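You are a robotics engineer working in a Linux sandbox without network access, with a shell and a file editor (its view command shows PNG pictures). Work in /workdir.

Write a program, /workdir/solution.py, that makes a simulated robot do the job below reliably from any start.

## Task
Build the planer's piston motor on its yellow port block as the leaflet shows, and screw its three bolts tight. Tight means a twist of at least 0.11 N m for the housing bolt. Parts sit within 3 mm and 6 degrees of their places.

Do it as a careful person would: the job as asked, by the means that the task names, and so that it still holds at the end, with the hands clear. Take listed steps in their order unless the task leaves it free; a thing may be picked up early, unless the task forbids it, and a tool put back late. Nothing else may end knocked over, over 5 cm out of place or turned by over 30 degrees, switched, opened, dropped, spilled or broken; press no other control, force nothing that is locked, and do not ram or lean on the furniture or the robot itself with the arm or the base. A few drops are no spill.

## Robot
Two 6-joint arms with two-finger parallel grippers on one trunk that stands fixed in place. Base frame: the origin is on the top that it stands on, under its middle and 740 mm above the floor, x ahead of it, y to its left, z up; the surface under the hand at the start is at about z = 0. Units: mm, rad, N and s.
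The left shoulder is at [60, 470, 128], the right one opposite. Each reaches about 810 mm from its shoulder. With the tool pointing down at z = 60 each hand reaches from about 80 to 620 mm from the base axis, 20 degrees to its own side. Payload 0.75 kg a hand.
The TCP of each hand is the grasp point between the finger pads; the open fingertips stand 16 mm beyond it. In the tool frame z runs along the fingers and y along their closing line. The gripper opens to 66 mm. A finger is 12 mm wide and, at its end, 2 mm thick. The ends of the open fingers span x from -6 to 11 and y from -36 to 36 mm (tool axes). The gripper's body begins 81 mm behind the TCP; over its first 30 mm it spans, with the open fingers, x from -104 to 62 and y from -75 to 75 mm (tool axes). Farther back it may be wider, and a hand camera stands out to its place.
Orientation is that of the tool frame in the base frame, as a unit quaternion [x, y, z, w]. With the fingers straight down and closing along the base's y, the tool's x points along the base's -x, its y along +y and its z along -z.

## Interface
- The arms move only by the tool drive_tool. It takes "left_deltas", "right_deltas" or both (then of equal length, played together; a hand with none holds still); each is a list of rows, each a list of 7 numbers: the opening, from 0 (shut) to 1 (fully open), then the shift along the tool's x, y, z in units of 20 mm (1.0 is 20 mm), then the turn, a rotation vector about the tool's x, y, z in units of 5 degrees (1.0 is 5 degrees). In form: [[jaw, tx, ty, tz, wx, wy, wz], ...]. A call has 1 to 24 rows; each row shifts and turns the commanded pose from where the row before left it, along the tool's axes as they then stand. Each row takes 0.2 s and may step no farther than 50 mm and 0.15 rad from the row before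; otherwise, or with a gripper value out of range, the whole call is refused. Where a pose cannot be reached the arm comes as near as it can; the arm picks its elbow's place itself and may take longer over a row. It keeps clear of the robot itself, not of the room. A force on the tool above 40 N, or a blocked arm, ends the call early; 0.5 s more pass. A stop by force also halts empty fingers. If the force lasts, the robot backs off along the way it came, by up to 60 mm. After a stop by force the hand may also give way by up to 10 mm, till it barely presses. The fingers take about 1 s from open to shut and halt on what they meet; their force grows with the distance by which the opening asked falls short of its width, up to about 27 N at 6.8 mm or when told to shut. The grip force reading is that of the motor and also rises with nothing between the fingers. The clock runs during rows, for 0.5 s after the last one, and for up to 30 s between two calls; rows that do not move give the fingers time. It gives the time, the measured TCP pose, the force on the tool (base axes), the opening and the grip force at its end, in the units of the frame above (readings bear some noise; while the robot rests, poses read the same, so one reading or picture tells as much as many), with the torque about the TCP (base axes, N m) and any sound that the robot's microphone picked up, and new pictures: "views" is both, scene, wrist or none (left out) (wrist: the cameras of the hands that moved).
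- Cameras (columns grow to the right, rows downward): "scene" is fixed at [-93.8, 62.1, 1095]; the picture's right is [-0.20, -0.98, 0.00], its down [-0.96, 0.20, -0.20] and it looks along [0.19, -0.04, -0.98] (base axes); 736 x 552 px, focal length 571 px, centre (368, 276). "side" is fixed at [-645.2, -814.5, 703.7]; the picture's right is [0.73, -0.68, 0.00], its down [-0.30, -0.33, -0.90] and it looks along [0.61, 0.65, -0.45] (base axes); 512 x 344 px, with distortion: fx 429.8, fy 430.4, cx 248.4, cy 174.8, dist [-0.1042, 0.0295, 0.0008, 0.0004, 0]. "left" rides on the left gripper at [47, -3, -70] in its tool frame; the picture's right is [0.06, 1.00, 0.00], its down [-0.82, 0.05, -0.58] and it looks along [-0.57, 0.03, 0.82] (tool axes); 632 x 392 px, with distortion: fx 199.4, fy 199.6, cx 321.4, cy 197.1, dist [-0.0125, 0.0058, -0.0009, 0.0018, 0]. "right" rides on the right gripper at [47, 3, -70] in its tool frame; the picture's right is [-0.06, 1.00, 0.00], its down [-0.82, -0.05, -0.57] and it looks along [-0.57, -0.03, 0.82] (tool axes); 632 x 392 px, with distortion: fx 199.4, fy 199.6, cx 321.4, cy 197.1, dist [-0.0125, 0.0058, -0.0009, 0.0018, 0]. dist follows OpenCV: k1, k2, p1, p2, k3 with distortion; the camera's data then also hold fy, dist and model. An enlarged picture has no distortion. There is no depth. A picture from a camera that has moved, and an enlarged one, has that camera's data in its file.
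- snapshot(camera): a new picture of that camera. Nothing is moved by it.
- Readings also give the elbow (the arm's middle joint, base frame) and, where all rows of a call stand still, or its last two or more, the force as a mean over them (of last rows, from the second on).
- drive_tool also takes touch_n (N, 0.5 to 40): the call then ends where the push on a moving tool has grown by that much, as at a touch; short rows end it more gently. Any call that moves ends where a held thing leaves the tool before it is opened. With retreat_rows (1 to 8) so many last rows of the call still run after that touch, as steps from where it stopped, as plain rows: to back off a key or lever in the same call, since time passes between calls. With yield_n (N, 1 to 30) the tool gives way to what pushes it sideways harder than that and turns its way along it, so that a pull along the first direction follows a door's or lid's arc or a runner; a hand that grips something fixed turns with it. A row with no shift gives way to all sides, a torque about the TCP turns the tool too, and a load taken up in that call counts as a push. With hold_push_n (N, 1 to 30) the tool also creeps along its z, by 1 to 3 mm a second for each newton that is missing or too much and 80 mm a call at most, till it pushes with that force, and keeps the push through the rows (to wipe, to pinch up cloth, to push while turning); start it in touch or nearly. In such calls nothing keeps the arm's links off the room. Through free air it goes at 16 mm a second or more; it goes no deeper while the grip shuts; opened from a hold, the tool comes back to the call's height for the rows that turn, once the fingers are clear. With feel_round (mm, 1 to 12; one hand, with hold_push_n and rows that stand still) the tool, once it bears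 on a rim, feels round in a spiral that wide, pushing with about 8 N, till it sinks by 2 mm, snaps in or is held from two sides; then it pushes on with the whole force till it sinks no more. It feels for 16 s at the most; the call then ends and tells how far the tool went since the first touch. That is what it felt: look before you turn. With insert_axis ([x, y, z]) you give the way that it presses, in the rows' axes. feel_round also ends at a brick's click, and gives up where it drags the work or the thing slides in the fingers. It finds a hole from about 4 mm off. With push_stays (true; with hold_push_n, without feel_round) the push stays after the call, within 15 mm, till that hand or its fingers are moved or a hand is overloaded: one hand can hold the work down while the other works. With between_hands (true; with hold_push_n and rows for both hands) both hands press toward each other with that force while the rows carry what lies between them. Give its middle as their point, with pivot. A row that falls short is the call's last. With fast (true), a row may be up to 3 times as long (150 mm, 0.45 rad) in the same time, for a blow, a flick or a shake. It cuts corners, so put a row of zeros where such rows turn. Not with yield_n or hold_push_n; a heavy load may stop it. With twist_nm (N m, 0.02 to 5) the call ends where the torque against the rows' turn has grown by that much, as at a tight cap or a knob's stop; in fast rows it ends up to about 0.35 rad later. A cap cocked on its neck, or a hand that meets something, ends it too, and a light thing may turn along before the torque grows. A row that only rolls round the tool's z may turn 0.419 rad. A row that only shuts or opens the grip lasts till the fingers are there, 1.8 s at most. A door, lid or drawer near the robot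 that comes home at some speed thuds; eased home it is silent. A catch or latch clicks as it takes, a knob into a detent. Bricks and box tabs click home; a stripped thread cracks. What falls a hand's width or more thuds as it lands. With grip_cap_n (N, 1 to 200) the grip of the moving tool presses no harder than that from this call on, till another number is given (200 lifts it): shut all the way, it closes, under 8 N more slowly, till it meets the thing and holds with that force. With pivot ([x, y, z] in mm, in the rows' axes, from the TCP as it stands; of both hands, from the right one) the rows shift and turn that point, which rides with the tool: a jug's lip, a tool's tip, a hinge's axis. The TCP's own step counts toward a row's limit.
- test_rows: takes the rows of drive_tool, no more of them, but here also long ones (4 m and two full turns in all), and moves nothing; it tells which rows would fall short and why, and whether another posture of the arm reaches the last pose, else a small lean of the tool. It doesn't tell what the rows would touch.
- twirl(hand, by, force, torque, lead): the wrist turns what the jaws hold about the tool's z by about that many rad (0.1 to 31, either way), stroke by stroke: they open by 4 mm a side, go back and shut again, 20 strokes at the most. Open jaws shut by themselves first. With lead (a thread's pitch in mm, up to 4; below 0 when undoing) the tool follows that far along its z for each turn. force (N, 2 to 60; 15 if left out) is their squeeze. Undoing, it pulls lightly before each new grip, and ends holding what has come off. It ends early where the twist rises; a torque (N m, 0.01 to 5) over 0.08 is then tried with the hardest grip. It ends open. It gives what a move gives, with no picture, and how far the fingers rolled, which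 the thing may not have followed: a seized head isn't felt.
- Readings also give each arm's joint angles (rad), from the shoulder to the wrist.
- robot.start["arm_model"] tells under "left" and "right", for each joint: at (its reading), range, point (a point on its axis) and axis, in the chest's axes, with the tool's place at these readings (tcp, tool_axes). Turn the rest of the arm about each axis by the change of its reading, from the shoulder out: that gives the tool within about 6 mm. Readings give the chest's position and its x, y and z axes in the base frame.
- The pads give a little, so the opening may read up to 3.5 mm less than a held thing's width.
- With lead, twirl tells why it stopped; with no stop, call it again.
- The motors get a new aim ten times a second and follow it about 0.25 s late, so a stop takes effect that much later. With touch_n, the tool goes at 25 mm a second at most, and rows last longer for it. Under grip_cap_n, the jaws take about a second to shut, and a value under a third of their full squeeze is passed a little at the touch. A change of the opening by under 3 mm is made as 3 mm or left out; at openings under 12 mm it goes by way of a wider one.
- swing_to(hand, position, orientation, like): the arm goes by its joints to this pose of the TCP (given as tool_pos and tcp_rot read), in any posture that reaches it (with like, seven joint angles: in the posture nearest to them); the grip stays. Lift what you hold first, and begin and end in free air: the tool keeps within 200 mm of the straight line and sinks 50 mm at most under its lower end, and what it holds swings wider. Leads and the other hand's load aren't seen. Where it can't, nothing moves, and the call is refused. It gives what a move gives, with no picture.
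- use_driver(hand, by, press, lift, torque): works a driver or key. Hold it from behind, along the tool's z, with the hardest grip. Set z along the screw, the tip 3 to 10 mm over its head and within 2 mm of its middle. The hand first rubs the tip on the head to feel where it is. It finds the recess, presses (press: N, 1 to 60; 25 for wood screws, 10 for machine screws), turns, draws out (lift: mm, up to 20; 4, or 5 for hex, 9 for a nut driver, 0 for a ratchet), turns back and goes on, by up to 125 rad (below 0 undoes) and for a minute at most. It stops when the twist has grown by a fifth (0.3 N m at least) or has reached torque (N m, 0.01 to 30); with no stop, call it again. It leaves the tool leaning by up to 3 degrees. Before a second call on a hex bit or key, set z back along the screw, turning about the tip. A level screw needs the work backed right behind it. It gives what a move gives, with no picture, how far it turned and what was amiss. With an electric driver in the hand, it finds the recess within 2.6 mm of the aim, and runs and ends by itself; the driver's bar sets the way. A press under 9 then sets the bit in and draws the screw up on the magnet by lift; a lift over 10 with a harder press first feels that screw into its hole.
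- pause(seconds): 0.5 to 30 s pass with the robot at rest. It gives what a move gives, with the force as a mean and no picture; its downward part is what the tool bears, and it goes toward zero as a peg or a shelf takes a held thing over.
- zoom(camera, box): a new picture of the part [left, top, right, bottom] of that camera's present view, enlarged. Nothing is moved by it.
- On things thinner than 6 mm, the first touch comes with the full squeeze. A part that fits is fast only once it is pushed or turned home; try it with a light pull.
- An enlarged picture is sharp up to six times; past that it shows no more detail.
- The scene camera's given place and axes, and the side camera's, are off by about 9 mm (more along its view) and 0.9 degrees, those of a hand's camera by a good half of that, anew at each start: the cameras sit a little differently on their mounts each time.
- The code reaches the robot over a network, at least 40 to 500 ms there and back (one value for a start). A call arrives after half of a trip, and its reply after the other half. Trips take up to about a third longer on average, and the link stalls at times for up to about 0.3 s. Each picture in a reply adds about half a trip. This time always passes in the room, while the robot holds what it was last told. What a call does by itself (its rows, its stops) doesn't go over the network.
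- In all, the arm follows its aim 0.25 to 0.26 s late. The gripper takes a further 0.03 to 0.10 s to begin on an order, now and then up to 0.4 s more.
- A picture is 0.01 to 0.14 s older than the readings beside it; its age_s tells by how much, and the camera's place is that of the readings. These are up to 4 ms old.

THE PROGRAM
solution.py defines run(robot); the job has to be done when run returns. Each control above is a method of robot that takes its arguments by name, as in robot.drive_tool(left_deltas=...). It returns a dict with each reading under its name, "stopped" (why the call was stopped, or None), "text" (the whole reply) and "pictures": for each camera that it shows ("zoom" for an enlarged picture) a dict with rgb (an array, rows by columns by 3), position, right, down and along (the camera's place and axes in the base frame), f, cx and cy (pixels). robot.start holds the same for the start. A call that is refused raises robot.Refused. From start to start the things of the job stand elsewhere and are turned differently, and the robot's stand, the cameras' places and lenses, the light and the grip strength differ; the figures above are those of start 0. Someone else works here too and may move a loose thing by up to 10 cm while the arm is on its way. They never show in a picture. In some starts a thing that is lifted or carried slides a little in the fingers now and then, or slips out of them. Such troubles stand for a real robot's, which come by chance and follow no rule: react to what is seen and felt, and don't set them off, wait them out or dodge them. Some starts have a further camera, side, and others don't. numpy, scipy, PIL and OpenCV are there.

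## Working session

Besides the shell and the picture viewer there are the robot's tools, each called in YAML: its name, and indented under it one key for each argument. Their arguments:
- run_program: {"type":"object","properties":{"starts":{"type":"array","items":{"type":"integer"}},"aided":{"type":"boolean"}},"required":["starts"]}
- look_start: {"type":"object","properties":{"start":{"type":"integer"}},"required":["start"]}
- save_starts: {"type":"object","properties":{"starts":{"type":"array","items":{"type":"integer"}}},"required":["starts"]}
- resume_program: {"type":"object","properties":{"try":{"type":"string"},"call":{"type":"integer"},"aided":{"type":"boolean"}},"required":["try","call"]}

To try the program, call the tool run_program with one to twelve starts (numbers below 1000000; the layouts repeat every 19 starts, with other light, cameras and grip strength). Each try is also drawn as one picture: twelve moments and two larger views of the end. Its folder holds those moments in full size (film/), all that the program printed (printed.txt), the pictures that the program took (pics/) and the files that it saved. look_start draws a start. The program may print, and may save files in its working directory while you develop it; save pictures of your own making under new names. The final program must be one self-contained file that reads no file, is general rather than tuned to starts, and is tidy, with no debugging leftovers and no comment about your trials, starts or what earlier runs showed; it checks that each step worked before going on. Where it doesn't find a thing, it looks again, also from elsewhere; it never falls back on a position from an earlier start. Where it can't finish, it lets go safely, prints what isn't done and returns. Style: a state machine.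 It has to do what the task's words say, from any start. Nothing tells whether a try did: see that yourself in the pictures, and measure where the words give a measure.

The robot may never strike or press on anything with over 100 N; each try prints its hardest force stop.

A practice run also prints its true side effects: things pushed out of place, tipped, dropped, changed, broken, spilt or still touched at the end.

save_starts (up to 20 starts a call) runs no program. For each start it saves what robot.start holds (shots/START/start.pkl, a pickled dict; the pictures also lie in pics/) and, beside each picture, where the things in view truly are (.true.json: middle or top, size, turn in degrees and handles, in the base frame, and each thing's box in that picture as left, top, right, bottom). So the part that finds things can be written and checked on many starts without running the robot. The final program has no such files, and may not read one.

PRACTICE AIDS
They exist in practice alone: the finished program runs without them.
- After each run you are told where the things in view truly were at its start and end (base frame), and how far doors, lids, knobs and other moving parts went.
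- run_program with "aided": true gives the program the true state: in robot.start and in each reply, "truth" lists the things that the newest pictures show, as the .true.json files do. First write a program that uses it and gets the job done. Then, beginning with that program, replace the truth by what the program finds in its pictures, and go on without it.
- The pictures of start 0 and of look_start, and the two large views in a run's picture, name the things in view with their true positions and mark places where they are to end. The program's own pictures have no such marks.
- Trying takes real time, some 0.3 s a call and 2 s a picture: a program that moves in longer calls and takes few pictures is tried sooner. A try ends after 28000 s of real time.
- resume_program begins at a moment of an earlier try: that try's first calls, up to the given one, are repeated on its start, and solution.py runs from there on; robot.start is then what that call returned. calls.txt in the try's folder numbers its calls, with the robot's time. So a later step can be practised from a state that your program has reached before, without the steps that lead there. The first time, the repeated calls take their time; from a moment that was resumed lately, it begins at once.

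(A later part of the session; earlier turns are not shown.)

```bash
cd /workdir; cat src/60_hands.py
```

```text
# ------------------------------------------------------------------------------------- handling

# For each part: the height of the fingertips above its foot, its width there, and the tool's lean.
GRIPS = {VALVE: (-1.0, 59, 0), BARREL: (24.0, 60, 0), GUIDE: (1.0, 28.5, 0), RETAINER: (-2.0, 60, 0),
         PISTON: (41.0, 13.5, 0), SHAFT: (90.0, 16, 0), THRUST: (-1.5, 59, 0),
         HOUSING: (83.0, 31, 9 * DEG), BOLT: (93.2, 13, 12 * DEG)}
# For a rod that has fallen over: where along it the fingers take it, its width there, and the light
# squeeze and the height of the bob under which it swings upright.
SIDE_GRIPS = {PISTON: (47.0, 14, 1, 140), SHAFT: (99.0, 16, 4, 40), BOLT: (89.5, 17, 1, 80)}
# Where else a fallen rod can be taken to get it out of a cramped place, and its widths there, best first.
MAKESHIFTS = {PISTON: [(26, 12), (9, 12), (47, 14)], SHAFT: [(53, 19), (72, 16), (35, 14.5), (95, 16), (8, 10)],
              BOLT: [(62, 8), (42, 8), (89.5, 17), (22, 8)]}
PAD = 1.5
TIPS = UP * TIP
CRUISE = 125.0
HOVER = 240.0
BENCH = (-20, -400, 450, 400)


def patch(xs, ys, z):
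    """Points that cover a level rectangle, at most 9 mm apart."""
    xs, ys = (np.linspace(low, high, int((high - low) / 9) + 2) for low, high in (xs, ys))
    return [(x, y, z) for x in xs for y in ys]


def hand_points(width):
    """Points on the outside of a gripper, its cameras and its wrist, in the tool frame."""
    fingers = [(x, sign * (width / 2 + out), TIP - back) for back in range(0, 80, 5) for sign in (-1, 1)
               for x in np.linspace(-2.5 - 0.35 * back, 8 + 0.25 * back, 4)
               for out in (0.1 * back, min(1.6 + 0.48 * back, 26))]
    body = patch((-28, 28), (-75, 75), -79) + patch((-104, -36), (-24, 24), -79) + patch((36, 62), (-10, 10), -66)
    wrist = [(x, y, z) for x, y in ring(42, 10) for z in (-150, -195, -240)]
    return np.array(fingers + body + wrist)


def split(area, size):
    """An area (x0, y0, x1, y1), cut into pieces no larger than `size`."""
    xs, ys = (np.linspace(area[i], area[i + 2], int((area[i + 2] - area[i]) / size) + 2) for i in (0, 1))
    return [(x0, y0, x1, y1) for x0, x1 in zip(xs, xs[1:]) for y0, y1 in zip(ys, ys[1:])]


@dataclasses.dataclass
class Hold:
    """A way to take a part at a station on its axis. The fingertips reach `past` the axis, and `aside` of it.

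    A `makeshift` hold only serves to lay the part down elsewhere.
    """

    thing: Thing
    station: float
    width: float
    heading: float
    lean: float
    awkwardness: float = 0.0
    past: float = 0.0
    aside: float = 0.0
    makeshift: bool = False

    @property
    def opening(self):
        return min(OPENING, self.width + (6 if self.makeshift else 9 if self.past else 12))

    def tool(self, above=0.0):
        point, bottom = apply(self.thing.pose, UP * self.station), self.thing.shape.bottom(self.thing.pose)
        point[2] = above + (max(point[2], bottom + 0.3) if bottom < RAIL_TOP / 2 else point[2])
        return pointing_down(point, self.heading, self.lean) @ pose((self.aside - PAD, 0, self.past - TIP))


def side_holds(thing, heading, lean, toll):
    """The ways to take a fallen rod with the fingers beside it, or a piston with them at its ends."""
    ways = [Hold(thing, *SIDE_GRIPS[thing.shape][:2], heading, lean, 30 * abs(lean) + toll, 4.5 - 3 * abs(lean))]
    for rank, (station, width) in enumerate(MAKESHIFTS[thing.shape]):
        ways += [Hold(thing, station, width, heading, lean, 30 * abs(lean) + toll + 8 * rank, past, makeshift=True)
                 for past, toll in ((2.5 - 2 * abs(lean), 80), (-0.14 * width, 130))]
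    if thing.shape is PISTON:
        ways += [Hold(thing, PISTON.height / 2, PISTON.height, heading + np.pi / 2, lean, 100 + 8 * abs(aside), 2,
                      aside, makeshift=True) for aside in (-5, -1, 3)]
    return ways


def holds(thing, headings):
    """The ways to take a thing: at one of the headings if it stands, else with the fingers beside its tilt."""
    (station, width, lean), tilt = GRIPS[thing.shape], tilt_of(thing.pose)
    if tilt < 12 * DEG:
        return [Hold(thing, station, width, heading, lean - back * DEG, 5 * back)
                for heading in headings for back in ([0] if thing.shape in RODS else [0, 8, 16, 24])]
    ways, uphill = [], azimuth_of(thing.pose)
    for heading, sign in ((uphill, 1), (uphill + np.pi, -1)):
        for lean in np.arange(-33, 34, 11) * DEG:
            slant = lean + sign * tilt
            if thing.shape in RODS and is_fallen(thing.pose):
                ways += side_holds(thing, heading, lean, 60 * (sign > 0))
            elif abs(slant) < 22 * DEG:
                ways.append(Hold(thing, station, width, heading, lean, 25 * abs(slant) + 20 * (slant < -0.2)))
    return ways


class Hands(Sight):
    """Moves the hands among the things, looks for parts and takes hold of them."""

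    def __init__(self, robot):
        super().__init__(robot)
        self.arm, self.misses, self.suspects = self.arms[0], [], []
        self.block, self.tray, self.stand = self.fixtures = [Thing(shape) for shape in (BLOCK, TRAY, STAND)]

    def frontier(self, height, thing=None):
        """How far ahead the air is free at a height. The leaflet leans back behind the work."""
        feet = [other.middle[0] + min(other.shape.radius, 60) for other in (self.block, thing) if other in self.things]
        return max(feet, default=BENCH[2] - 150) + 25 + 0.55 * height

    def crowding(self, tool, width, thing):
        """How much a hand at a thing lacks of room from all else. The fingertips need least of it."""
        local = hand_points(width)
        points, scale = apply(tool, local), np.interp(TIP - local[:, 2], [8, 50], [4, 1])
        rooms = [points[:, 2] + 2, self.frontier(points[:, 2], thing) - points[:, 0], np.hypot(*points[:, :2].T) - TRUNK]
        rooms += [np.maximum(gaps, points[:, 2] - top) for gaps, top in self.obstacles(points, thing)]
        rooms = (scale * rooms).min(axis=1)
        return (np.maximum(10 - rooms, 0) ** 2 / 2 + 40 * np.clip(2 - rooms, 0, 4)).sum()

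    def headroom(self, arm, tool):
        """The least height at which a tool pose, with the arm's load, is well above everything."""
        points = hand_points(arm.width)
        if arm.load:
            skin = arm.load.shape.skin
            points = np.r_[points, apply(arm.grip, np.r_[skin, skin[::3] * [0.3, 0.3, 1]])]
        points = apply(tool, points)
        lifts = [top + 15 - points[gaps < 22, 2].min() for gaps, top in self.obstacles(points, arm.load)
                 if gaps.min() < 22]
        return tool[2, 3] + max(0, CRUISE - points[:, 2].min(), *lifts)

    def travel(self, arm, target):
        """Carries the tool over everything on its way, and down to the target."""
        if arm.adrift or not arm.load:
            arm.settle()
        poses = [arm.tool(joints) for joints in [arm.joints] + arm.line(arm.joints, arm.joints_for(target), 25)]
        needs = np.array([self.headroom(arm, T) for T in poses])
        heights = np.minimum(np.maximum.accumulate(needs), np.maximum.accumulate(needs[::-1])[::-1])
        arm.move(*[raised(T, height - T[2, 3]) for T, height in zip(poses, heights)], target)

    def hover(self, arm, point, height, turn=0.0, back=0.0):
        """Faces a point from a height and from `back` short of it, as nearly as the hand comfortably can."""
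        heading, shoulder = arm.bearing(point) + turn, arm.chain.points[0, :2]
        place = point[:2] - ring(back, 1, heading)[0]
        place[0] = np.clip(place[0], 40, self.frontier(height) - 75)
        place *= max(1, 150 / np.linalg.norm(place))
        place = shoulder + ring(np.clip(distance_across(place, shoulder), 160, 495), 1, arm.bearing(place))[0]
        height = self.headroom(arm, pointing_down((*place, height), heading))
        self.travel(arm, pointing_down((*place, height), heading))

    def park(self, arm):
        self.hover(arm, arm.chain.points[0] + [290, 0, 0], HOVER)

    def call_arm(self, point):
        """Makes the arm on that point's side the working one, with the other out of its way."""
        arm = min(self.arms, key=lambda arm: distance_across(arm.chain.points[0], point) - 40 * (arm is self.arm))
        if arm is not self.arm:
            self.park(self.arm)
            self.arm = arm
        return arm

    def overlook(self, point, height, turn, back):
        """Brings an open hand over a point, and corrects its arm's offsets on the fixtures in view."""
        arm = self.call_arm(point)
        arm.jaw = 1.0
        self.hover(arm, point, height, turn, back)
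        view = self.picture(arm)
        for fixture in self.fixtures:
            if fixture in self.things and distance_across(fixture.middle, arm.tool()[:3, 3]) < 330:
                self.observe(arm, view, fixture)
        return arm

    def confirm(self, thing, guess, least=0.33):
        """Looks at a guess from up to three sides. Tells whether two of them show the thing."""
        votes = []
        self.suppose(thing, guess)
        for turn in (0.3, -0.9, 1.4):
            height = np.clip(thing.middle[2] + 90 + thing.shape.radius, CRUISE + 20, HOVER)
            arm = self.overlook(thing.middle, height, turn, 30)
            view = self.picture(arm, thing.corners(25))
            fit = self.match(arm, self.blotted(arm, view, thing) if is_fallen(guess) else view, thing)
            votes.append(self.credit(view, thing, fit) > least)
            if votes[-1]:
                self.estimate.update(arm, thing, fit)
            if votes.count(votes[-1]) == 2:
                break
        self.forget(thing)
        return votes[-1]

    def rests_near(self, thing, guess):
        """Whether a thing is seen near a guess, where nothing else is. If so, it is known from now on."""
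        shape = thing.shape
        if self.confirm(thing, guess) and shape.bottom(thing.pose) > -9 and not self.occupied(thing.pose, shape):
            self.things.append(thing)
            self.suspects = []
        return thing in self.things

    def comb(self, thing, area, floors, turn):
        """The likeliest poses of a thing, standing or fallen, in an area."""
        shape, ranked = thing.shape, []
        arm = self.overlook(np.reshape(area, (2, 2)).mean(axis=0), 235, turn, 35)
        view = self.blotted(arm, self.tile(arm, area, shape.radius)[0])
        camera = arm.as_camera()[0]
        for score, found in plan_search(view, camera, shape, floors, DEG * np.array(TILTS.get(shape, [0])), area, 5):
            for T in self.rests(shape, found, camera[:3, 3]) if shape in RODS else [found]:
                ends = [T, T @ pose(2 * shape.middle, DOWN)] if is_fallen(T) else [T]
                merit, T = max((self.trial(arm, view, thing, end) for end in ends), key=lambda trial: trial[0])
                if merit:
                    ranked.append((merit + score / 12, T))
        return [T for _, T in sorted(ranked, key=lambda entry: -entry[0])[:3]]

    def seek(self, thing, floors, guesses=()):
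        """Looks for a thing with the hands' cameras: at the guesses, round the first, then all over the bench."""
        searches = [(area, turn) for turn in (0, 1.3) for area in split(BENCH, 165)]
        if any(self.rests_near(thing, guess) for guess in guesses):
            return
        if guesses:
            near = apply(guesses[0], thing.shape.middle)[:2]
            searches.sort(key=lambda search: distance_across(np.reshape(search[0], (2, 2)).mean(axis=0), near)
                          + 150 * search[1])
            searches[:0] = [((*(near - 100), *(near + 100)), turn) for turn in (0, -1.3)]
        for area, turn in searches:
            for T in self.comb(thing, area, floors, turn):
                self.suspects.append(apply(T, thing.shape.middle))
                visits = (np.linalg.norm(self.suspects - self.suspects[-1], axis=1) < 11).sum()
                if visits <= 2 and self.rests_near(thing, T):
                    return
        raise Lost("the %s is nowhere to be seen" % thing.shape.name)

    def pinch(self, arm, target, width, turn_slack=0.02):
        """Shuts the fingers at a pose. Where they meet the thing too low or too high, tries again."""
        opening = arm.jaw * OPENING
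        for _ in range(3):
            arm.steer(target, TIPS, [0.8, 0.8, 1.1, 0.012, 0.012, turn_slack])
            arm.set_jaw(0)
            excess = arm.width - width + 1
            if abs(excess) < 2.4:
                return
            arm.set_jaw(opening)
            if excess < -6:
                break
            target = raised(target, 1.5 * np.sign(excess))
        raise Trouble("the fingers missed")

    def best_hold(self, arm, thing, headings):
        """The way to take a thing that leaves the hand most room and has not failed yet, and how awkward it is."""
        def cost(hold):
            tool = hold.tool()
            repeats = sum(np.abs(twist_between(miss, tool) / [5, 5, 3, 0.1, 0.1, 0.1]).max() < 1 for miss in self.misses)
            return hold.awkwardness + self.crowding(tool, hold.opening, thing) + arm.strain(tool) + 70 * repeats
        ways = sorted(((hold, cost(hold)) for hold in holds(thing, headings)), key=lambda way: way[1])
        ways = [way for way in ways if way[1] < 700]
        if not ways:
            raise Trouble("the %s cannot be taken as it lies" % thing.shape.name)
        return next((way for way in ways[:30] if arm.clears_body(way[0].tool())), ways[0])

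    def grasp(self, arm, thing, headings):
        """Takes hold of a thing, looking at it three times on the way down. Gives the hold."""
        hold, cost = self.best_hold(arm, thing, headings)
        self.misses.append(hold.tool())
        stage = 13 if cost > 40 or is_fallen(thing.pose) else 100
        tips = apply(hold.tool(), TIPS)[2]
        depth = apply(thing.pose, thing.shape.skin)[:, 2].max() - tips
        arm.jaw = hold.opening / OPENING
        self.travel(arm, hold.tool(max(depth + 45, CRUISE - tips)))
        self.spot(arm, thing, 35, [thing.rack] if thing.rack else [])
        arm.lower(hold.tool(depth + 9), 15, stage)
        self.spot(arm, thing, 12)
        arm.steer(hold.tool(depth + 4), TIPS, [1, 1, 2.5, 0.015, 0.015, 0.02])
        arm.lower(hold.tool(1), 8, stage)
        self.spot(arm, thing, 10)
        self.pinch(arm, hold.tool(), hold.width)
        grip = inv(arm.tool()) @ thing.pose
        grip[:3, :3] = rot(np.cross(grip[:3, 2], grip[:3, 2] * [1, 0, 1])) @ grip[:3, :3]
        grip[1, 3] -= apply(grip, UP * hold.station)[1]
        arm.grip, arm.load, arm.held_width, thing.holder = grip, thing, arm.width, arm
        self.misses.pop()
        return hold

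    def dangle(self, arm):
        """Lifts a fallen rod by its top with a light grip, so that it swings down between the fingers."""
        station, _, squeeze, _ = SIDE_GRIPS[arm.load.shape]
        pivot, tool = apply(arm.grip, UP * station), arm.tool()
        lifted = pointing_down(apply(tool, pivot) + UP * (station + 15), yaw_of(tool @ pose(rotation=DOWN)))
        with arm.light_grip(squeeze):
            arm.move(lifted @ pose(-pivot), pace=5, free=False)
        self.check_swing(arm, pivot)

    def straighten(self, arm, lean):
        """Lets a held rod swing further. The hand leans the way the rod does, and bobs to help its weight."""
        station, _, squeeze, height = SIDE_GRIPS[arm.load.shape]
        pivot, bearing = apply(arm.grip, UP * station), arm.bearing(self.block.middle)
        wrist, lean = (*arm.chain.points[0, :2] + ring(290, 1, bearing)[0], 420), np.clip(slant_of(arm.grip), -lean, lean)
        self.travel(arm, pointing_down(wrist, bearing + np.pi / 2, lean) @ pose(220 * UP))
        with arm.light_grip(squeeze):
            arm.bob(height)
        self.check_swing(arm, pivot)

    def lay_down(self, arm, clearings):
        """Lays the held rod on the handiest of some level places, where it misses the tray's rows of holes."""
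        rod = arm.load
        T = upright(yaw=-azimuth_of(rod.pose)) @ pose(-rod.middle) @ rod.pose
        tools = [clearing @ upright(yaw=yaw) @ pose((0, 23, -rod.shape.bottom(T))) @ T @ inv(arm.grip)
                 for clearing in clearings for yaw in np.arange(4) * np.pi / 2]
        tool = min(tools, key=lambda tool: self.crowding(tool, arm.width + 10, rod) + arm.strain(tool)
                   + 0.1 * distance_across(tool[:3, 3], arm.chain.points[0]))
        self.travel(arm, raised(tool, 20))
        self.look(arm, [self.tray], [self.tray])
        arm.move(tool, pace=4, free=False)
        self.let_go(arm, tool @ arm.grip)

    def let_go(self, arm, T):
        """Opens the fingers, expects the load to come to rest at T, and draws the hand off."""
        thing = arm.load
        arm.relax()
        arm.set_jaw(arm.width + 10)
        arm.load = None
        self.expect(thing, T, 0.8, 2.5, 0.015, 0.4 if thing.shape is BOLT else 0.04)
        depth = apply(T, thing.shape.skin)[:, 2].max() - apply(arm.tool(), TIPS)[2]
        arm.move(raised(arm.tool(), max(depth, 5) + 30), pace=8, free=False)
```

```bash
cd /workdir; cat src/80_job.py
```

```text
# ------------------------------------------------------------------------------------------ job

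PATIENCE = 10


class Job(Fitter):
    """The state machine. Each state does one piece of the work, checks it, and gives the next state."""

    def __init__(self, robot):
        super().__init__(robot)
        self.rotor = Thing(ROTOR)
        self.pistons = [Thing(PISTON, self.tray) for _ in TRAY_HOLES]
        self.shaft, self.bolts = Thing(SHAFT, self.stand), [Thing(BOLT, self.stand) for _ in BOLT_HOLES]
        self.plates = [Thing(shape) for shape in (VALVE, RETAINER, THRUST)]
        self.loose = [Thing(shape) for shape in (HOUSING, BARREL, GUIDE)]
        self.steps = self.leaflet()
        self.untightened = self.steps[-len(self.bolts):]
        self.rail, self.clearings = Thing(RAIL), []

    def leaflet(self):
        """The steps in the leaflet's order."""
        block, shaft = self.block, self.shaft
        (valve, retainer, thrust), (housing, barrel, guide) = self.plates, self.loose
        return [
            Step(valve, [Level(block, 59)], Level(block, 48), [block], 0),
            Step(barrel, [Level(block, 59)], Level(block, 53), [block]),
            Step(guide, [Level(barrel, 48)], Level(barrel, 40), [block, barrel], 0),
            Step(retainer, [Level(guide, 14)], Level(barrel, 48), [block, barrel, guide], -7),
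            *[Step(piston, [Level(retainer, 4, bore), Level(barrel, 40, bore)], Level(barrel, 7, bore),
                   [block, barrel, retainer], 50) for piston, bore in zip(self.pistons, BORES)],
            Step(shaft, [Level(barrel, 48), Level(barrel, 17.6, tries=TURNS), Level(block, 59)], Level(barrel, 1.3),
                 [block, barrel, self.rotor]),
            Step(thrust, [Level(shaft, 107), Level(shaft, 61.5)], Level(barrel, 56), [block, barrel, shaft], -3),
            Step(housing, [Level(block, 114), Level(block, 89.5), Level(block, 48)], Level(block, 44), [block]),
            *[Step(bolt, [Level(housing, 80, lug, depth=10)], Level(block, 42, lug), [block, housing], 83, 3.5)
              for bolt, lug in zip(self.bolts, LUGS)]]

    @property
    def step(self):
        return (self.steps + self.untightened)[0]

    def like_steps(self):
        """The steps still to do, from the present one on, whose parts are alike."""
        return [step for step in self.steps if step.part.shape is self.step.part.shape]

    def floors(self, thing):
        """The heights of what a thing may rest on."""
        return [0, RAIL_TOP] if thing in self.plates else [0, TRAY.height] if thing.shape in RODS else [0]

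    def run(self, state):
        while state:
            try:
                state = state()
            except (Trouble, self.robot.Refused, np.linalg.LinAlgError) as trouble:
                print("Trouble:", trouble)
                state = self.after_trouble(state, trouble)

    def after_trouble(self, state, trouble):
        ending = [self.give_up, self.release, self.finish, self.report]
        if state in ending:
            return ending[ending.index(state) + 1]
        self.step.troubles += 1
        if self.step.troubles > PATIENCE or isinstance(trouble, Lost):
            return self.give_up
        self.estimate.loosen(self.arm, np.eye(6) * 0.01 ** 2)
        return state if state in (self.survey, self.measure) else self.recover

    def survey(self):
        """Clears the scene camera's view, and finds the fixtures and the loose parts in it."""
        for arm in self.arms:
            self.park(arm)
        whole = [self.tile(self.scene, BENCH, 25)]
        tiles = [self.tile(self.scene, area, 40) for area in split(BENCH, 300)]
        for thing in self.fixtures + self.loose[:2] + self.plates + self.loose[2:]:
            large, floor = thing.shape not in GRIPS, RAIL_TOP if thing in self.plates else 0
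            self.forget(thing)
            fit, T = self.find_in_scene(whole if large else tiles, thing.shape, floor)
            if fit.support > (0.3 if large else 0.42):
                self.expect(thing, T, 40, turn=0.1)
                self.estimate.update(self.scene, thing, fit)
        return self.measure

    def measure(self):
        """Tunes both hands' cameras on the block, places the racks, and finds what is still missing."""
        self.hunt(self.block)
        for arm in self.arms[::-1]:
            self.tune(self.call_arm(arm.chain.points[0]))
            if arm is self.arms[1]:
                self.read_racks()
        for thing in self.loose + self.plates:
            self.hunt(thing)
        places = np.array([plate.middle[:2] for plate in self.plates])
        dx, dy = np.linalg.svd(places - places.mean(axis=0))[2][0]
        self.expect(self.rail, upright(*places.mean(axis=0), 0, np.arctan2(dy, dx)), 3)
        self.clearings = [raised(self.tray.pose, TRAY.height), self.loose[1].pose]
        self.step.troubles = 0
        return self.fetch

    def hunt(self, thing):
        """Finds a thing with the hands, if the scene camera has not shown it."""
        if thing not in self.things:
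            self.seek(thing, self.floors(thing))
            floor = min(self.floors(thing), key=lambda z: abs(z - thing.pose[2, 3]))
            self.expect(thing, upright(*thing.pose[:2, 3], floor, yaw_of(thing.pose)), 10, turn=0.1)

    def tune(self, arm):
        """Finds where a hand's camera sits and how its arm is bent."""
        arm.jaw = 1.0
        for height, turn in ((200, 0), (170, 1.2), (170, -1.2), (150, 0)):
            self.hover(arm, self.block.middle, height, turn)
            if self.calibrate(arm):
                break
        else:
            raise Trouble("the fingers are not seen")
        self.spot(arm, self.block, 50)
        for turn in (0.6, -0.6):
            self.hover(arm, self.block.middle, 145, turn)
            self.spot(arm, self.block, 10)

    def read_racks(self):
        """Places the tray and the stand, and sees from the side at which end of the stand the shaft is."""
        for rack in (self.tray, self.stand):
            self.hunt(rack)
            arm = self.call_arm(rack.middle)
            for turn in (1, 0):
                self.hover(arm, rack.middle, 190, turn)
                self.spot(arm, rack, 25)
        stand = self.stand
        self.hover(arm, stand.middle, 180, wrap(yaw_of(stand.pose), np.pi) - arm.bearing(stand.middle), 100)
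        self.spot(arm, stand, 25)
        view = self.picture(arm, np.r_[stand.corners(), stand.corners() + UP * 80])

        def likeness(T):
            stand.place = T
            for part, hole in zip([self.shaft] + self.bolts + self.pistons, [SHAFT_HOLE] + BOLT_HOLES + TRAY_HOLES):
                self.expect(part, part.rack.pose @ upright(*hole, 4), 0.9, 0.5, 0.02, 0.5 * (part in self.bolts) + 0.01)
            return sum(self.match(arm, view, part).merit for part in (self.shaft, self.bolts[-1]))
        likeness(max([stand.pose, stand.pose @ upright(yaw=np.pi)], key=likeness))
        for bolt in self.bolts:
            self.observe(arm, view, bolt)

    def fetch(self):
        """Takes the next part: a bolt by its flats, a plate on the rail from beside the rail."""
        step, part = self.step, self.step.part
        headings = np.arange(0, 360, 15) * DEG
        if part.shape is BOLT:
            headings = yaw_of(part.pose) + np.arange(30, 360, 60) * DEG
        elif part in self.plates and abs(part.pose[2, 3] - RAIL_TOP) < 6:
            headings = yaw_of(self.rail.pose) + np.array([0, np.pi])
        arm = self.call_arm(part.middle)
        step.hold = self.grasp(arm, part, headings)
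        step.origin, step.pickup = part.pose, arm.tool()
        self.look(arm, [])
        if part.shape in RODS and is_fallen(part.pose) and not step.hold.makeshift:
            self.dangle(arm)
            return self.hang
        arm.move(raised(arm.tool(), 40), pace=8, free=False)
        return self.shift if step.hold.makeshift else self.fit

    def shift(self):
        """Moves a fallen rod to where it can be taken by its top."""
        self.lay_down(self.arm, self.clearings)
        self.step.troubles += 1
        return self.find if self.step.troubles <= PATIENCE else self.give_up

    def hang(self):
        """Brings a rod that was taken from the side in line with the fingers."""
        for lean in (10, 15, 25, 35, 45):
            if abs(slant_of(self.arm.grip)) > 15 * DEG:
                self.straighten(self.arm, lean * DEG)
        if abs(slant_of(self.arm.grip)) > 60 * DEG:
            raise Trouble("the %s does not swing upright" % self.step.part.shape.name)
        return self.fit

    def fit(self):
        """Sets the held part in its place, or in that of a like part where the hand has more room."""
        step, options = self.step, []
        for other in self.like_steps():
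            if all(cost > 50 for cost, _, _ in options):
                options.append((*self.best_turn(other), other))
        _, turn, other = min(options, key=lambda option: option[0])
        step.swap_places(other)
        self.arm.grip = self.arm.grip @ upright(yaw=turn)
        self.insert(step)
        if step.part is self.shaft:
            self.square_up(step, self.rotor)
        self.let_go(self.arm, upright(*step.seat.position(), yaw_of(step.part.pose)))
        return self.check

    def check(self):
        """Makes sure that the part sits where it belongs."""
        step, part, retainer = self.step, self.step.part, self.plates[1]
        self.spot(self.arm, part, 20, step.marks, step.proof)
        if not self.is_seated(step):
            raise Trouble("the %s is not seated" % part.shape.name)
        if part is retainer:
            part.place = aligned(part.pose, step.place(), RETAINER.period)
        if part.shape is PISTON and self.steps[1].part is self.shaft:
            self.forget(retainer, *self.pistons)
            self.expect(self.rotor, retainer.pose, 0.5, 0.5)
        return self.start_thread if part.shape is BOLT else self.advance

    def start_thread(self):
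        """Screws a bolt a little way in, so that it pins the housing while the others are set."""
        self.screw(self.step, 1)
        return self.advance

    def advance(self):
        self.steps.pop(0).troubles = 0
        return self.fetch if self.steps else self.tighten

    def tighten(self):
        """Screws the next bolt down until it bears the twist with its head on the housing."""
        step = self.step
        if not self.screw(step, 12):
            raise Trouble("a bolt does not get tight")
        self.spot(self.arm, step.part, 10, step.marks)
        if self.height(step, step.gates[0]) > -86.5:
            raise Trouble("a bolt sticks before its head is down")
        self.untightened.pop(0)
        return self.tighten if self.untightened else self.finish

    def recover(self):
        """Draws the hand back, and goes on from what it still holds."""
        step, arm, part = self.step, self.arm, self.step.part
        if arm.holds():
            arm.move(raised(arm.tool(), max(10, self.depth(step) + 20)), pace=8, free=False)
            if step.hold.makeshift:
                return self.shift
            return self.hang if part.shape in RODS and abs(slant_of(arm.grip)) > 25 * DEG else self.fit
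        if arm.load:
            shift = (part.middle - apply(step.origin, part.shape.middle)) * [1, 1, 0]
            arm.load = None
            self.expect(part, pose(shift) @ step.origin, 3)
        if arm.jaw == 0:
            arm.set_jaw(max(arm.width, GRIPS[part.shape][1]) + 10)
        arm.move(raised(arm.tool(), self.headroom(arm, arm.tool()) - arm.tool()[2, 3] + 5), pace=12, free=False)
        if self.steps:
            return self.find
        self.expect(part, part.pose, 1, 2, 0.01, 0.5)
        return self.tighten

    def find(self):
        """Looks for the part again. A fallen one gets the handiest place, and waits for the like ones to go first."""
        step, part = self.step, self.step.part
        guesses = [part.pose]
        if step.origin is not None and distance_across(step.origin[:3, 3], part.pose[:3, 3]) > 5:
            guesses.append(step.origin)
        if distance_across(part.middle, step.seat.position()) < 60 and self.caught(step):
            return self.check if self.is_seated(step) else self.fetch
        self.seek(part, self.floors(part), guesses)
        if is_fallen(part.pose):
            alike, shoulder = self.like_steps(), self.arm.chain.points[0]
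            step.swap_places(min(alike, key=lambda other: distance_across(other.seat.position(), shoulder)))
            self.steps.insert(len(alike) - 1, self.steps.pop(0))
        return self.fetch

    def give_up(self):
        """Carries a held part back to where it came from, unless it is stuck in the motor."""
        if self.arm.holds() and self.depth(self.step) < 0:
            self.travel(self.arm, raised(self.step.pickup, 45))
        return self.release

    def release(self):
        """Lowers a held part till it bears on something, and lets go of it."""
        arm = self.arm
        if arm.holds():
            with contextlib.suppress(Trouble):
                arm.lower(raised(arm.tool(), -arm.load.shape.bottom(arm.load.pose)), 5, 6)
            self.let_go(arm, arm.load.pose)
        return self.finish

    def finish(self):
        self.park(self.arm)
        return self.report

    def report(self):
        if self.steps:
            print("Not fitted:", ", ".join(step.part.shape.name for step in self.steps))
        if self.untightened:
            print("Bolts not tight:", len(self.untightened))
        else:
            print("The motor is built and its bolts are tight.")


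def run(robot):
    cv2.setNumThreads(1)
    job = Job(robot)
    job.run(job.survey)
```

```bash
cd /workdir; cat src/00_head.py src/40_arm.py
```

```text
"""Builds the piston motor on its port block and tightens the three housing bolts.

Every part is found and followed by fitting a model of its edges to the pictures. The hands are
steered joint by joint, with the joints' friction allowed for, until the held part is seen to stand
over its place. Units: mm, rad and N; poses are 4 x 4 matrices.
"""
import contextlib
import copy
import dataclasses
import functools

import cv2
import numpy as np
from scipy.spatial.transform import Rotation

DEG = np.pi / 180
UP = np.array([0.0, 0.0, 1.0])
DOWN = np.diag([-1.0, 1.0, -1.0])
OPENING = 66.0
TIP = 18.15


class Trouble(Exception):
    """A step did not go as it should."""


class Lost(Trouble):
    """A thing is nowhere to be seen."""


# ---------------------------------------------------------------------------------------- poses

def pose(position=(0, 0, 0), rotation=None):
    T = np.eye(4)
    T[:3, 3] = position
    if rotation is not None:
        T[:3, :3] = rotation
    return T


def rot(vector):
    return cv2.Rodrigues(np.asarray(vector, float))[0]


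def rotvec(R):
    return Rotation.from_matrix(R).as_rotvec()


def upright(x=0.0, y=0.0, z=0.0, yaw=0.0):
    return pose((x, y, z), rot(UP * yaw))


def pointing_down(point, heading, lean=0.0):
    """A tool pose whose camera faces along `heading`. The fingers point down, and by `lean` ahead."""
    return pose(point, rot(UP * heading) @ DOWN @ rot([0, -lean, 0]))


def raised(T, height):
    return pose(UP * height) @ T


def inv(T):
    return pose(-T[:3, :3].T @ T[:3, 3], T[:3, :3].T)


def apply(T, points):
    return np.asarray(points, float) @ T[:3, :3].T + T[:3, 3]


def moved(T, twist):
    """T shifted by twist[:3] and turned about its own origin by twist[3:], both in outer axes."""
    return pose(T[:3, 3] + twist[:3], rot(twist[3:]) @ T[:3, :3])


def twist_between(A, B):
    """The twist that takes pose A to pose B."""
    return np.r_[B[:3, 3] - A[:3, 3], rotvec(B[:3, :3] @ A[:3, :3].T)]


def spread(T, sigmas):
    """The covariance, in outer axes, of a twist with these spreads along and about T's own axes."""
    axes = np.kron(np.eye(2), T[:3, :3])
    return axes @ np.diag(np.square(sigmas)) @ axes.T


def carried(lever):
    """The matrix that refers a twist to a point `lever` away from its origin."""
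    matrix = np.eye(6)
    matrix[:3, 3:] = np.cross(np.eye(3), lever).T
    return matrix


def yaw_of(T):
    return np.arctan2(T[1, 0] - T[0, 1], T[0, 0] + T[1, 1])


def tilt_of(T):
    return np.arccos(np.clip(T[2, 2], -1, 1))


def slant_of(grip):
    """By how much the foot of a held part points ahead of the fingers."""
    return np.arctan2(grip[0, 2], -grip[2, 2])


def azimuth_of(T):
    """The direction in which a tilted pose's z leans."""
    return np.arctan2(T[1, 2], T[0, 2])


def is_fallen(T):
    return tilt_of(T) > 35 * DEG


def distance_across(a, b):
    """The distance between two points as seen from above."""
    return np.hypot(a[0] - b[0], a[1] - b[1])


def wrap(angle, period=2 * np.pi):
    return (angle + period / 2) % period - period / 2


def aligned(T, other, period):
    """T turned about its z by whole periods, till it is most nearly in line with the other pose."""
    turn = yaw_of(T) - yaw_of(other)
    return T @ upright(yaw=wrap(turn, period) - turn)


def ring(radius, count, phase=0.0):
    angles = phase + 2 * np.pi * np.arange(count) / count
    return np.c_[radius * np.cos(angles), radius * np.sin(angles)]




# ------------------------------------------------------------------------------------------ arms

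JOINTS = [0, 1, 3, 4, 5, 6]
STIFFNESS = np.array([100, 240, 220, 30, 40, 10]) * 1000.0


class Chain:
    """The kinematics of an arm's six joints in the base frame. `rolling` is their turn for a roll of the tool."""

    def __init__(self, start, side):
        model = start["arm_model"][side]
        chest = pose(start["chest position"], np.array(start["chest axes"]).T)
        axes = np.array(model["axis"])[JOINTS] @ chest[:3, :3].T
        self.axes = axes / np.linalg.norm(axes, axis=1, keepdims=True)
        self.points = apply(chest, np.array(model["point"])[JOINTS])
        self.zero = np.array(model["at"])[JOINTS]
        self.low, self.high = np.array(model["range"])[JOINTS].T
        self.tool = chest @ pose(model["tcp"], Rotation.from_matrix(np.array(model["tool_axes"]).T).as_matrix())
        self.rolling = np.eye(6)[5] * np.sign(self.axes[5] @ self.tool[:3, 2])

    def forward(self, joints):
        """The tool's pose and its twist for a unit turn of each joint."""
        T, axes, points = np.eye(4), [], []
        for axis, point, angle in zip(self.axes, self.points, joints - self.zero):
            axes.append(T[:3, :3] @ axis)
            points.append(apply(T, point))
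            R = rot(axis * angle)
            T = T @ pose(point - R @ point, R)
        T = T @ self.tool
        return T, np.c_[np.cross(axes, T[:3, 3] - points), axes].T

    def inverse(self, target, joints):
        for _ in range(60):
            T, J = self.forward(joints)
            step = np.linalg.solve(J, twist_between(T, target))
            if np.abs(step).max() < 1e-6 and joints[2] > 0.15:
                return np.r_[joints[:5], wrap(joints[5])]
            joints = joints + step * min(1.0, 0.2 / np.abs(step).max())
        raise Trouble("a pose is out of reach")


class Friction:
    """A joint rests anywhere within `play` of its aim plus `sag`. Both grow with the arm's reach.

    Each joint has four terms: sag, play and their growth. They are learnt while the arm moves.
    """

    TERMS = np.array([[0, 20, 5, 0, 1, 0], [2.5, 17.5, 7.5, 2.5, 3, 3], [0, 5.5, 0, 0, 0, 0], [0, 3.1, 0, 0, 0, 0]]).T / 1000
    SPREADS = np.array([[2, 7, 4, 2, 3, 2], [1, 4, 2, 1, 1, 1], [0.5, 2, 1, 0.5, 0.5, 0.5], [0, 1, 0.5, 0, 0, 0]]).T / 1000
    DRIFT = np.array([0.4, 1, 0.8, 0.5, 0.7, 0.4]) / 1000
    NOISE = np.array([1.5, 3, 4, 2.5, 3.5, 2.5]) / 1000

    def __init__(self):
        self.terms, self.P = self.TERMS.copy(), np.array([np.diag(row ** 2) for row in self.SPREADS])

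    def band(self, reach):
        """The joints' sag and play."""
        sag, play = (self.terms[:, :2] + self.terms[:, 2:] * (reach - 400) / 100).T
        return sag, np.maximum(play, 0.001)

    def learn(self, reach, heading, miss):
        for joint in np.flatnonzero(heading):
            self.P[joint, 0, 0] += self.DRIFT[joint] ** 2 + (0.15 * miss[joint]) ** 2
            self.P[joint, 1, 1] += (0.05 * miss[joint]) ** 2
            slope = np.kron([1, (reach - 400) / 100], [1, -heading[joint]])
            shared = self.P[joint] @ slope
            gain = shared / (slope @ shared + self.NOISE[joint] ** 2)
            self.terms[joint] += gain * np.clip(miss[joint], -4 * self.NOISE[joint], 4 * self.NOISE[joint])
            self.P[joint] -= np.outer(gain, shared)
        self.terms = np.clip(self.terms, self.TERMS - 5 * self.SPREADS, self.TERMS + 5 * self.SPREADS)


class Arm:
    """An arm with its gripper and camera.

    `joints` are the joint readings, `offsets` what the true angles differ from them, and `aim`
    what the motors were last told. The arm is `adrift` while that aim is not known exactly.
    """

    def __init__(self, robot, side, estimate):
        self.robot, self.name, self.estimate = robot, side, estimate
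        self.chain = Chain(robot.start, side)
        self.offsets = np.zeros(6)
        self.friction = Friction()
        self.joints = self.aim = np.array(robot.start[side + "_joint angles"])[JOINTS]
        self.adrift, self.jaw = True, 1.0
        self.load, self.grip, self.held_width = None, None, 0.0
        self.lens = View(robot.start["pictures"][side])
        self.mount = inv(self.chain.tool) @ self.lens.given
        estimate.reset(self, np.eye(6) * 0.035 ** 2)
        self.take_reading(robot.start)

    def nudge(self, step):
        self.offsets = self.offsets + step

    def tool(self, joints=None):
        """Where the tool truly is, at the present readings or at the given ones."""
        return self.chain.forward((self.joints if joints is None else joints) + self.offsets)[0]

    def riding(self, T):
        """The pose of a frame that is fixed to the tool, and how it changes with the joints."""
        tool, J = self.chain.forward(self.joints + self.offsets)
        return tool @ T, carried(tool[:3, :3] @ T[:3, 3]) @ J

    def as_camera(self):
        return self.riding(self.mount)

    def take_reading(self, reply):
        """Merges the coarse joint readings with the finer reading of the tool's position."""
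        coarse = np.array(reply[self.name + "_joint angles"])[JOINTS]
        T, J = self.chain.forward(coarse)
        gap = reply[self.name + "_tool_pos"] - T[:3, 3]
        joints = coarse + J[:3].T @ np.linalg.solve(J[:3] @ J[:3].T + np.eye(3) * 120.0 ** 2, gap)
        change = (np.square(joints - self.joints) * [1, 1, 1, 1, 1, 0.1]).sum()
        self.estimate.loosen(self, np.eye(6) * (0.0003 ** 2 + 0.008 ** 2 * change / (1 + 1.5 * change)))
        self.joints, self.width = joints, reply[self.name + "_grip_width"]
        self.twist = reply[self.name + "_ft_torque"][2]

    def rows(self, aims, longest=1.0):
        """The rows that lead through a list of joint aims. Each is at most `longest` times the usual limit."""
        rows, here = [], self.chain.forward(self.aim)[0]
        for aim in aims:
            twist = twist_between(here, self.chain.forward(aim)[0])
            count = int(max(np.linalg.norm(twist[:3]) / 48, np.linalg.norm(twist[3:]) / 0.14) / longest) + 1
            for _ in range(count):
                step = twist.reshape(2, 3) @ here[:3, :3] / count
                rows.append([self.jaw, *(step[0] / 20).tolist(), *(step[1] / (5 * DEG)).tolist()])
                here = moved(here, twist / count)
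        return rows

    def drive(self, aims):
        """Plays a list of joint aims. Raises Trouble where the robot stops the move."""
        stop = self.play(self.rows(aims), aims[-1])
        if stop:
            raise Trouble(stop)

    def play(self, rows, aim, **options):
        """Sends rows that end at `aim`. Tells why the robot stopped them, if it did."""
        for first in range(0, len(rows), 24):
            reply = self.robot.drive_tool(**{self.name + "_deltas": rows[first:first + 24]}, **options)
            self.take_reading(reply)
            if reply["stopped"]:
                self.aim, self.adrift = self.joints, True
                return reply["stopped"]
        self.aim, sag = aim, self.band(self.joints)[0]
        if np.linalg.norm(self.tool(aim + sag)[:3, 3] - self.tool()[:3, 3]) > 28:
            self.aim, self.adrift = self.joints - sag, True
            return "the arm fell short"
        return None

    def roll(self, angle, pace, **options):
        """Turns the tool about its z, `pace` rad a row. Tells why the robot stopped it, if it did."""
        count = int(abs(angle) / pace) + 1
        rows = [[self.jaw, 0, 0, 0, 0, 0, angle / count / (5 * DEG)]] * count
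        return self.play(rows, self.aim + angle * self.chain.rolling, **options)

    def bob(self, height):
        """Goes quickly up and down again, twice."""
        up = self.chain.forward(self.aim)[0][2, :3] * height / 20
        rows = [[self.jaw, *(share * up).tolist(), 0, 0, 0] for share in (0.5, 0.5, -1, 1, -1, 0, 0)]
        stop = self.play(rows, self.aim, fast=True)
        self.adrift = True
        if stop:
            raise Trouble(stop)

    def reach(self, joints):
        return np.linalg.norm(self.chain.forward(joints)[0][:2, 3] - self.chain.points[0, :2])

    def band(self, joints):
        """The joints' sag and play in a posture, with the load's weight."""
        sag, play = self.friction.band(self.reach(joints))
        give = -self.chain.forward(joints)[1][2] * (WEIGHTS.get(self.load.shape, 0) if self.load else 0) / STIFFNESS
        return sag + give, play + 0.3 * np.abs(give)

    def follow(self, path, free=True):
        """Leads the joints along a path of readings, then eases the aims so that nothing creeps on."""
        heading = np.sign(path[-1] - self.joints) * (np.abs(path[-1] - self.joints) > 2e-4)
        moving, aims, here = heading != 0, [], self.joints
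        for joints in path:
            sag, play = self.band(joints)
            heading = np.where(moving & (np.abs(joints - here) > 2e-4), np.sign(joints - here), heading)
            if not aims:
                aims.append(np.where(moving, here - sag + 0.8 * heading * play, self.aim))
            aims.append(np.where(moving, joints - sag + heading * play, self.aim))
            here = joints
        self.drive(aims + [aims[-1]] * 2 + [aims[-1] - heading * play])
        if free and not self.adrift:
            self.friction.learn(self.reach(here), heading, self.joints - here)
            self.adrift = np.linalg.norm(self.tool()[:3, 3] - self.tool(here)[:3, 3]) > 12

    def joints_for(self, target):
        return self.chain.inverse(target, self.joints + self.offsets) - self.offsets

    def strain(self, target):
        """How awkward the posture at a tool pose is. It is very great where the arm cannot take it."""
        try:
            joints = self.joints_for(target)
        except (Trouble, np.linalg.LinAlgError):
            return 1e6
        margins = np.r_[joints - self.chain.low, self.chain.high - joints, joints[2] - 0.2, joints[4] - 0.35]
        return 2 * (joints[3] ** 2 + joints[5] ** 2) + 1000 * (np.minimum(margins - 0.3, 0) ** 2).sum()

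    def clears_body(self, target):
        """Whether the tool can come down to a pose, and all round it, without the arm meeting the robot's body."""
        above = self.joints_for(raised(target, max(170 - target[2, 3], 5)))
        around = [self.joints_for(pose((x, y, -3)) @ target) for x, y in ring(4, 4)]
        aims = [*np.linspace(self.aim, above, 7)[1:], *around]
        return "robot's body" not in self.robot.test_rows(**{self.name + "_deltas": self.rows(aims, 20)})["text"]

    def line(self, start, goal, pace):
        """A path of readings that takes the tool straight from `start` to `goal`, `pace` mm a row."""
        ends = [self.chain.forward(joints)[0][:3, 3] for joints in (start, goal)]
        count = int(max(np.linalg.norm(ends[1] - ends[0]) / pace, np.abs(goal - start).max() / 0.11)) + 1
        path = []
        for share in np.arange(1, count + 1) / count:
            joints = start + share * (goal - start)
            T = pose(ends[0] + share * (ends[1] - ends[0]), self.chain.forward(joints)[0][:3, :3])
            path.append(self.chain.inverse(T, joints))
        return path

    def move(self, *targets, pace=35.0, free=True):
        path = [self.joints]
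        for target in targets:
            path += self.line(path[-1], self.chain.inverse(target, path[-1] + self.offsets) - self.offsets, pace)
        self.follow(path[1:], free)

    def lower(self, target, pace, stage):
        """Goes down in stages. Short ones keep the hand from pressing hard on what it may meet."""
        drop = abs(self.tool()[2, 3] - target[2, 3])
        for height in np.linspace(drop, 0, int(drop / stage) + 2)[1:]:
            self.move(raised(target, height), pace=pace)
            if self.tool()[2, 3] > target[2, 3] + height + 9:
                raise Trouble("the hand is held up")

    def trim(self, target, point, slack):
        """Takes out a small error with as few joints as will do, since the large ones stick most.

        `slack` is what may remain: the shifts of `point` (in the tool frame), then the tool's turns.
        """
        tool, J = self.chain.forward(self.joints + self.offsets)
        scale = carried(tool[:3, :3] @ point) / np.array(slack)[:, None]
        error, J = scale @ twist_between(tool, target), scale @ J
        if np.abs(error).max() < 1:
            return True
        for joints in ([3, 4, 5], [0, 3, 4, 5], [2, 3, 4, 5], [1, 3, 4, 5], [0, 2, 3, 4, 5], list(range(6))):
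            step = np.zeros(6)
            step[joints] = np.linalg.lstsq(J[:, joints], error, rcond=None)[0]
            if np.abs(error - J @ step).max() < 0.7:
                break
        self.follow([self.joints + step * (np.abs(J * step).max(axis=0) > 0.3)])
        return False

    def steer(self, target, point, slack):
        if not any(self.trim(target, point, slack) for _ in range(7)):
            if np.linalg.norm(apply(target, point) - apply(self.tool(), point)) > 6:
                raise Trouble("the hand does not get there")

    def push(self, force):
        """Presses with a force (base axes) on what the tool touches."""
        J = self.chain.forward(self.joints + self.offsets)[1]
        give = J[:3].T @ force / STIFFNESS
        sag, play = self.band(self.joints)
        self.drive([self.joints - sag + give + np.clip(give / 0.004, -1, 1) * play] * 3)

    def relax(self):
        self.drive([self.joints - self.band(self.joints)[0]])

    def settle(self):
        """Swings a little way up. Steps add up their errors; a swing leaves the robot's own aim known again."""
        joints = self.joints_for(raised(self.tool(), 8))
        aim = joints - self.band(joints)[0]
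        T = self.chain.forward(aim)[0]
        try:
            reply = self.robot.swing_to(
                hand=self.name, position=T[:3, 3].tolist(), like=np.insert(aim, 2, 0).tolist(),
                orientation=Rotation.from_matrix(T[:3, :3]).as_quat().tolist())
        except self.robot.Refused:
            return
        self.take_reading(reply)
        self.aim, self.adrift = (self.joints, True) if reply["stopped"] else (aim, False)

    def holds(self):
        """Whether the fingers still have their load between them."""
        return self.load is not None and abs(self.width - self.held_width) < 3

    def set_jaw(self, width):
        self.jaw = float(np.clip(width / OPENING, 0, 1))
        self.drive([self.aim])

    @contextlib.contextmanager
    def light_grip(self, force):
        """Eases the grip to a force for a while."""
        still = [[self.jaw, 0, 0, 0, 0, 0, 0]] * 3
        try:
            self.play(still, self.aim, grip_cap_n=force)
            yield
        finally:
            self.play(still, self.aim, grip_cap_n=200)

    def bearing(self, point):
        """The direction from the shoulder to a point: the heading at which the wrist is not rolled."""
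        dx, dy = np.asarray(point)[:2] - self.chain.points[0, :2]
        return np.arctan2(dy, dx)
```

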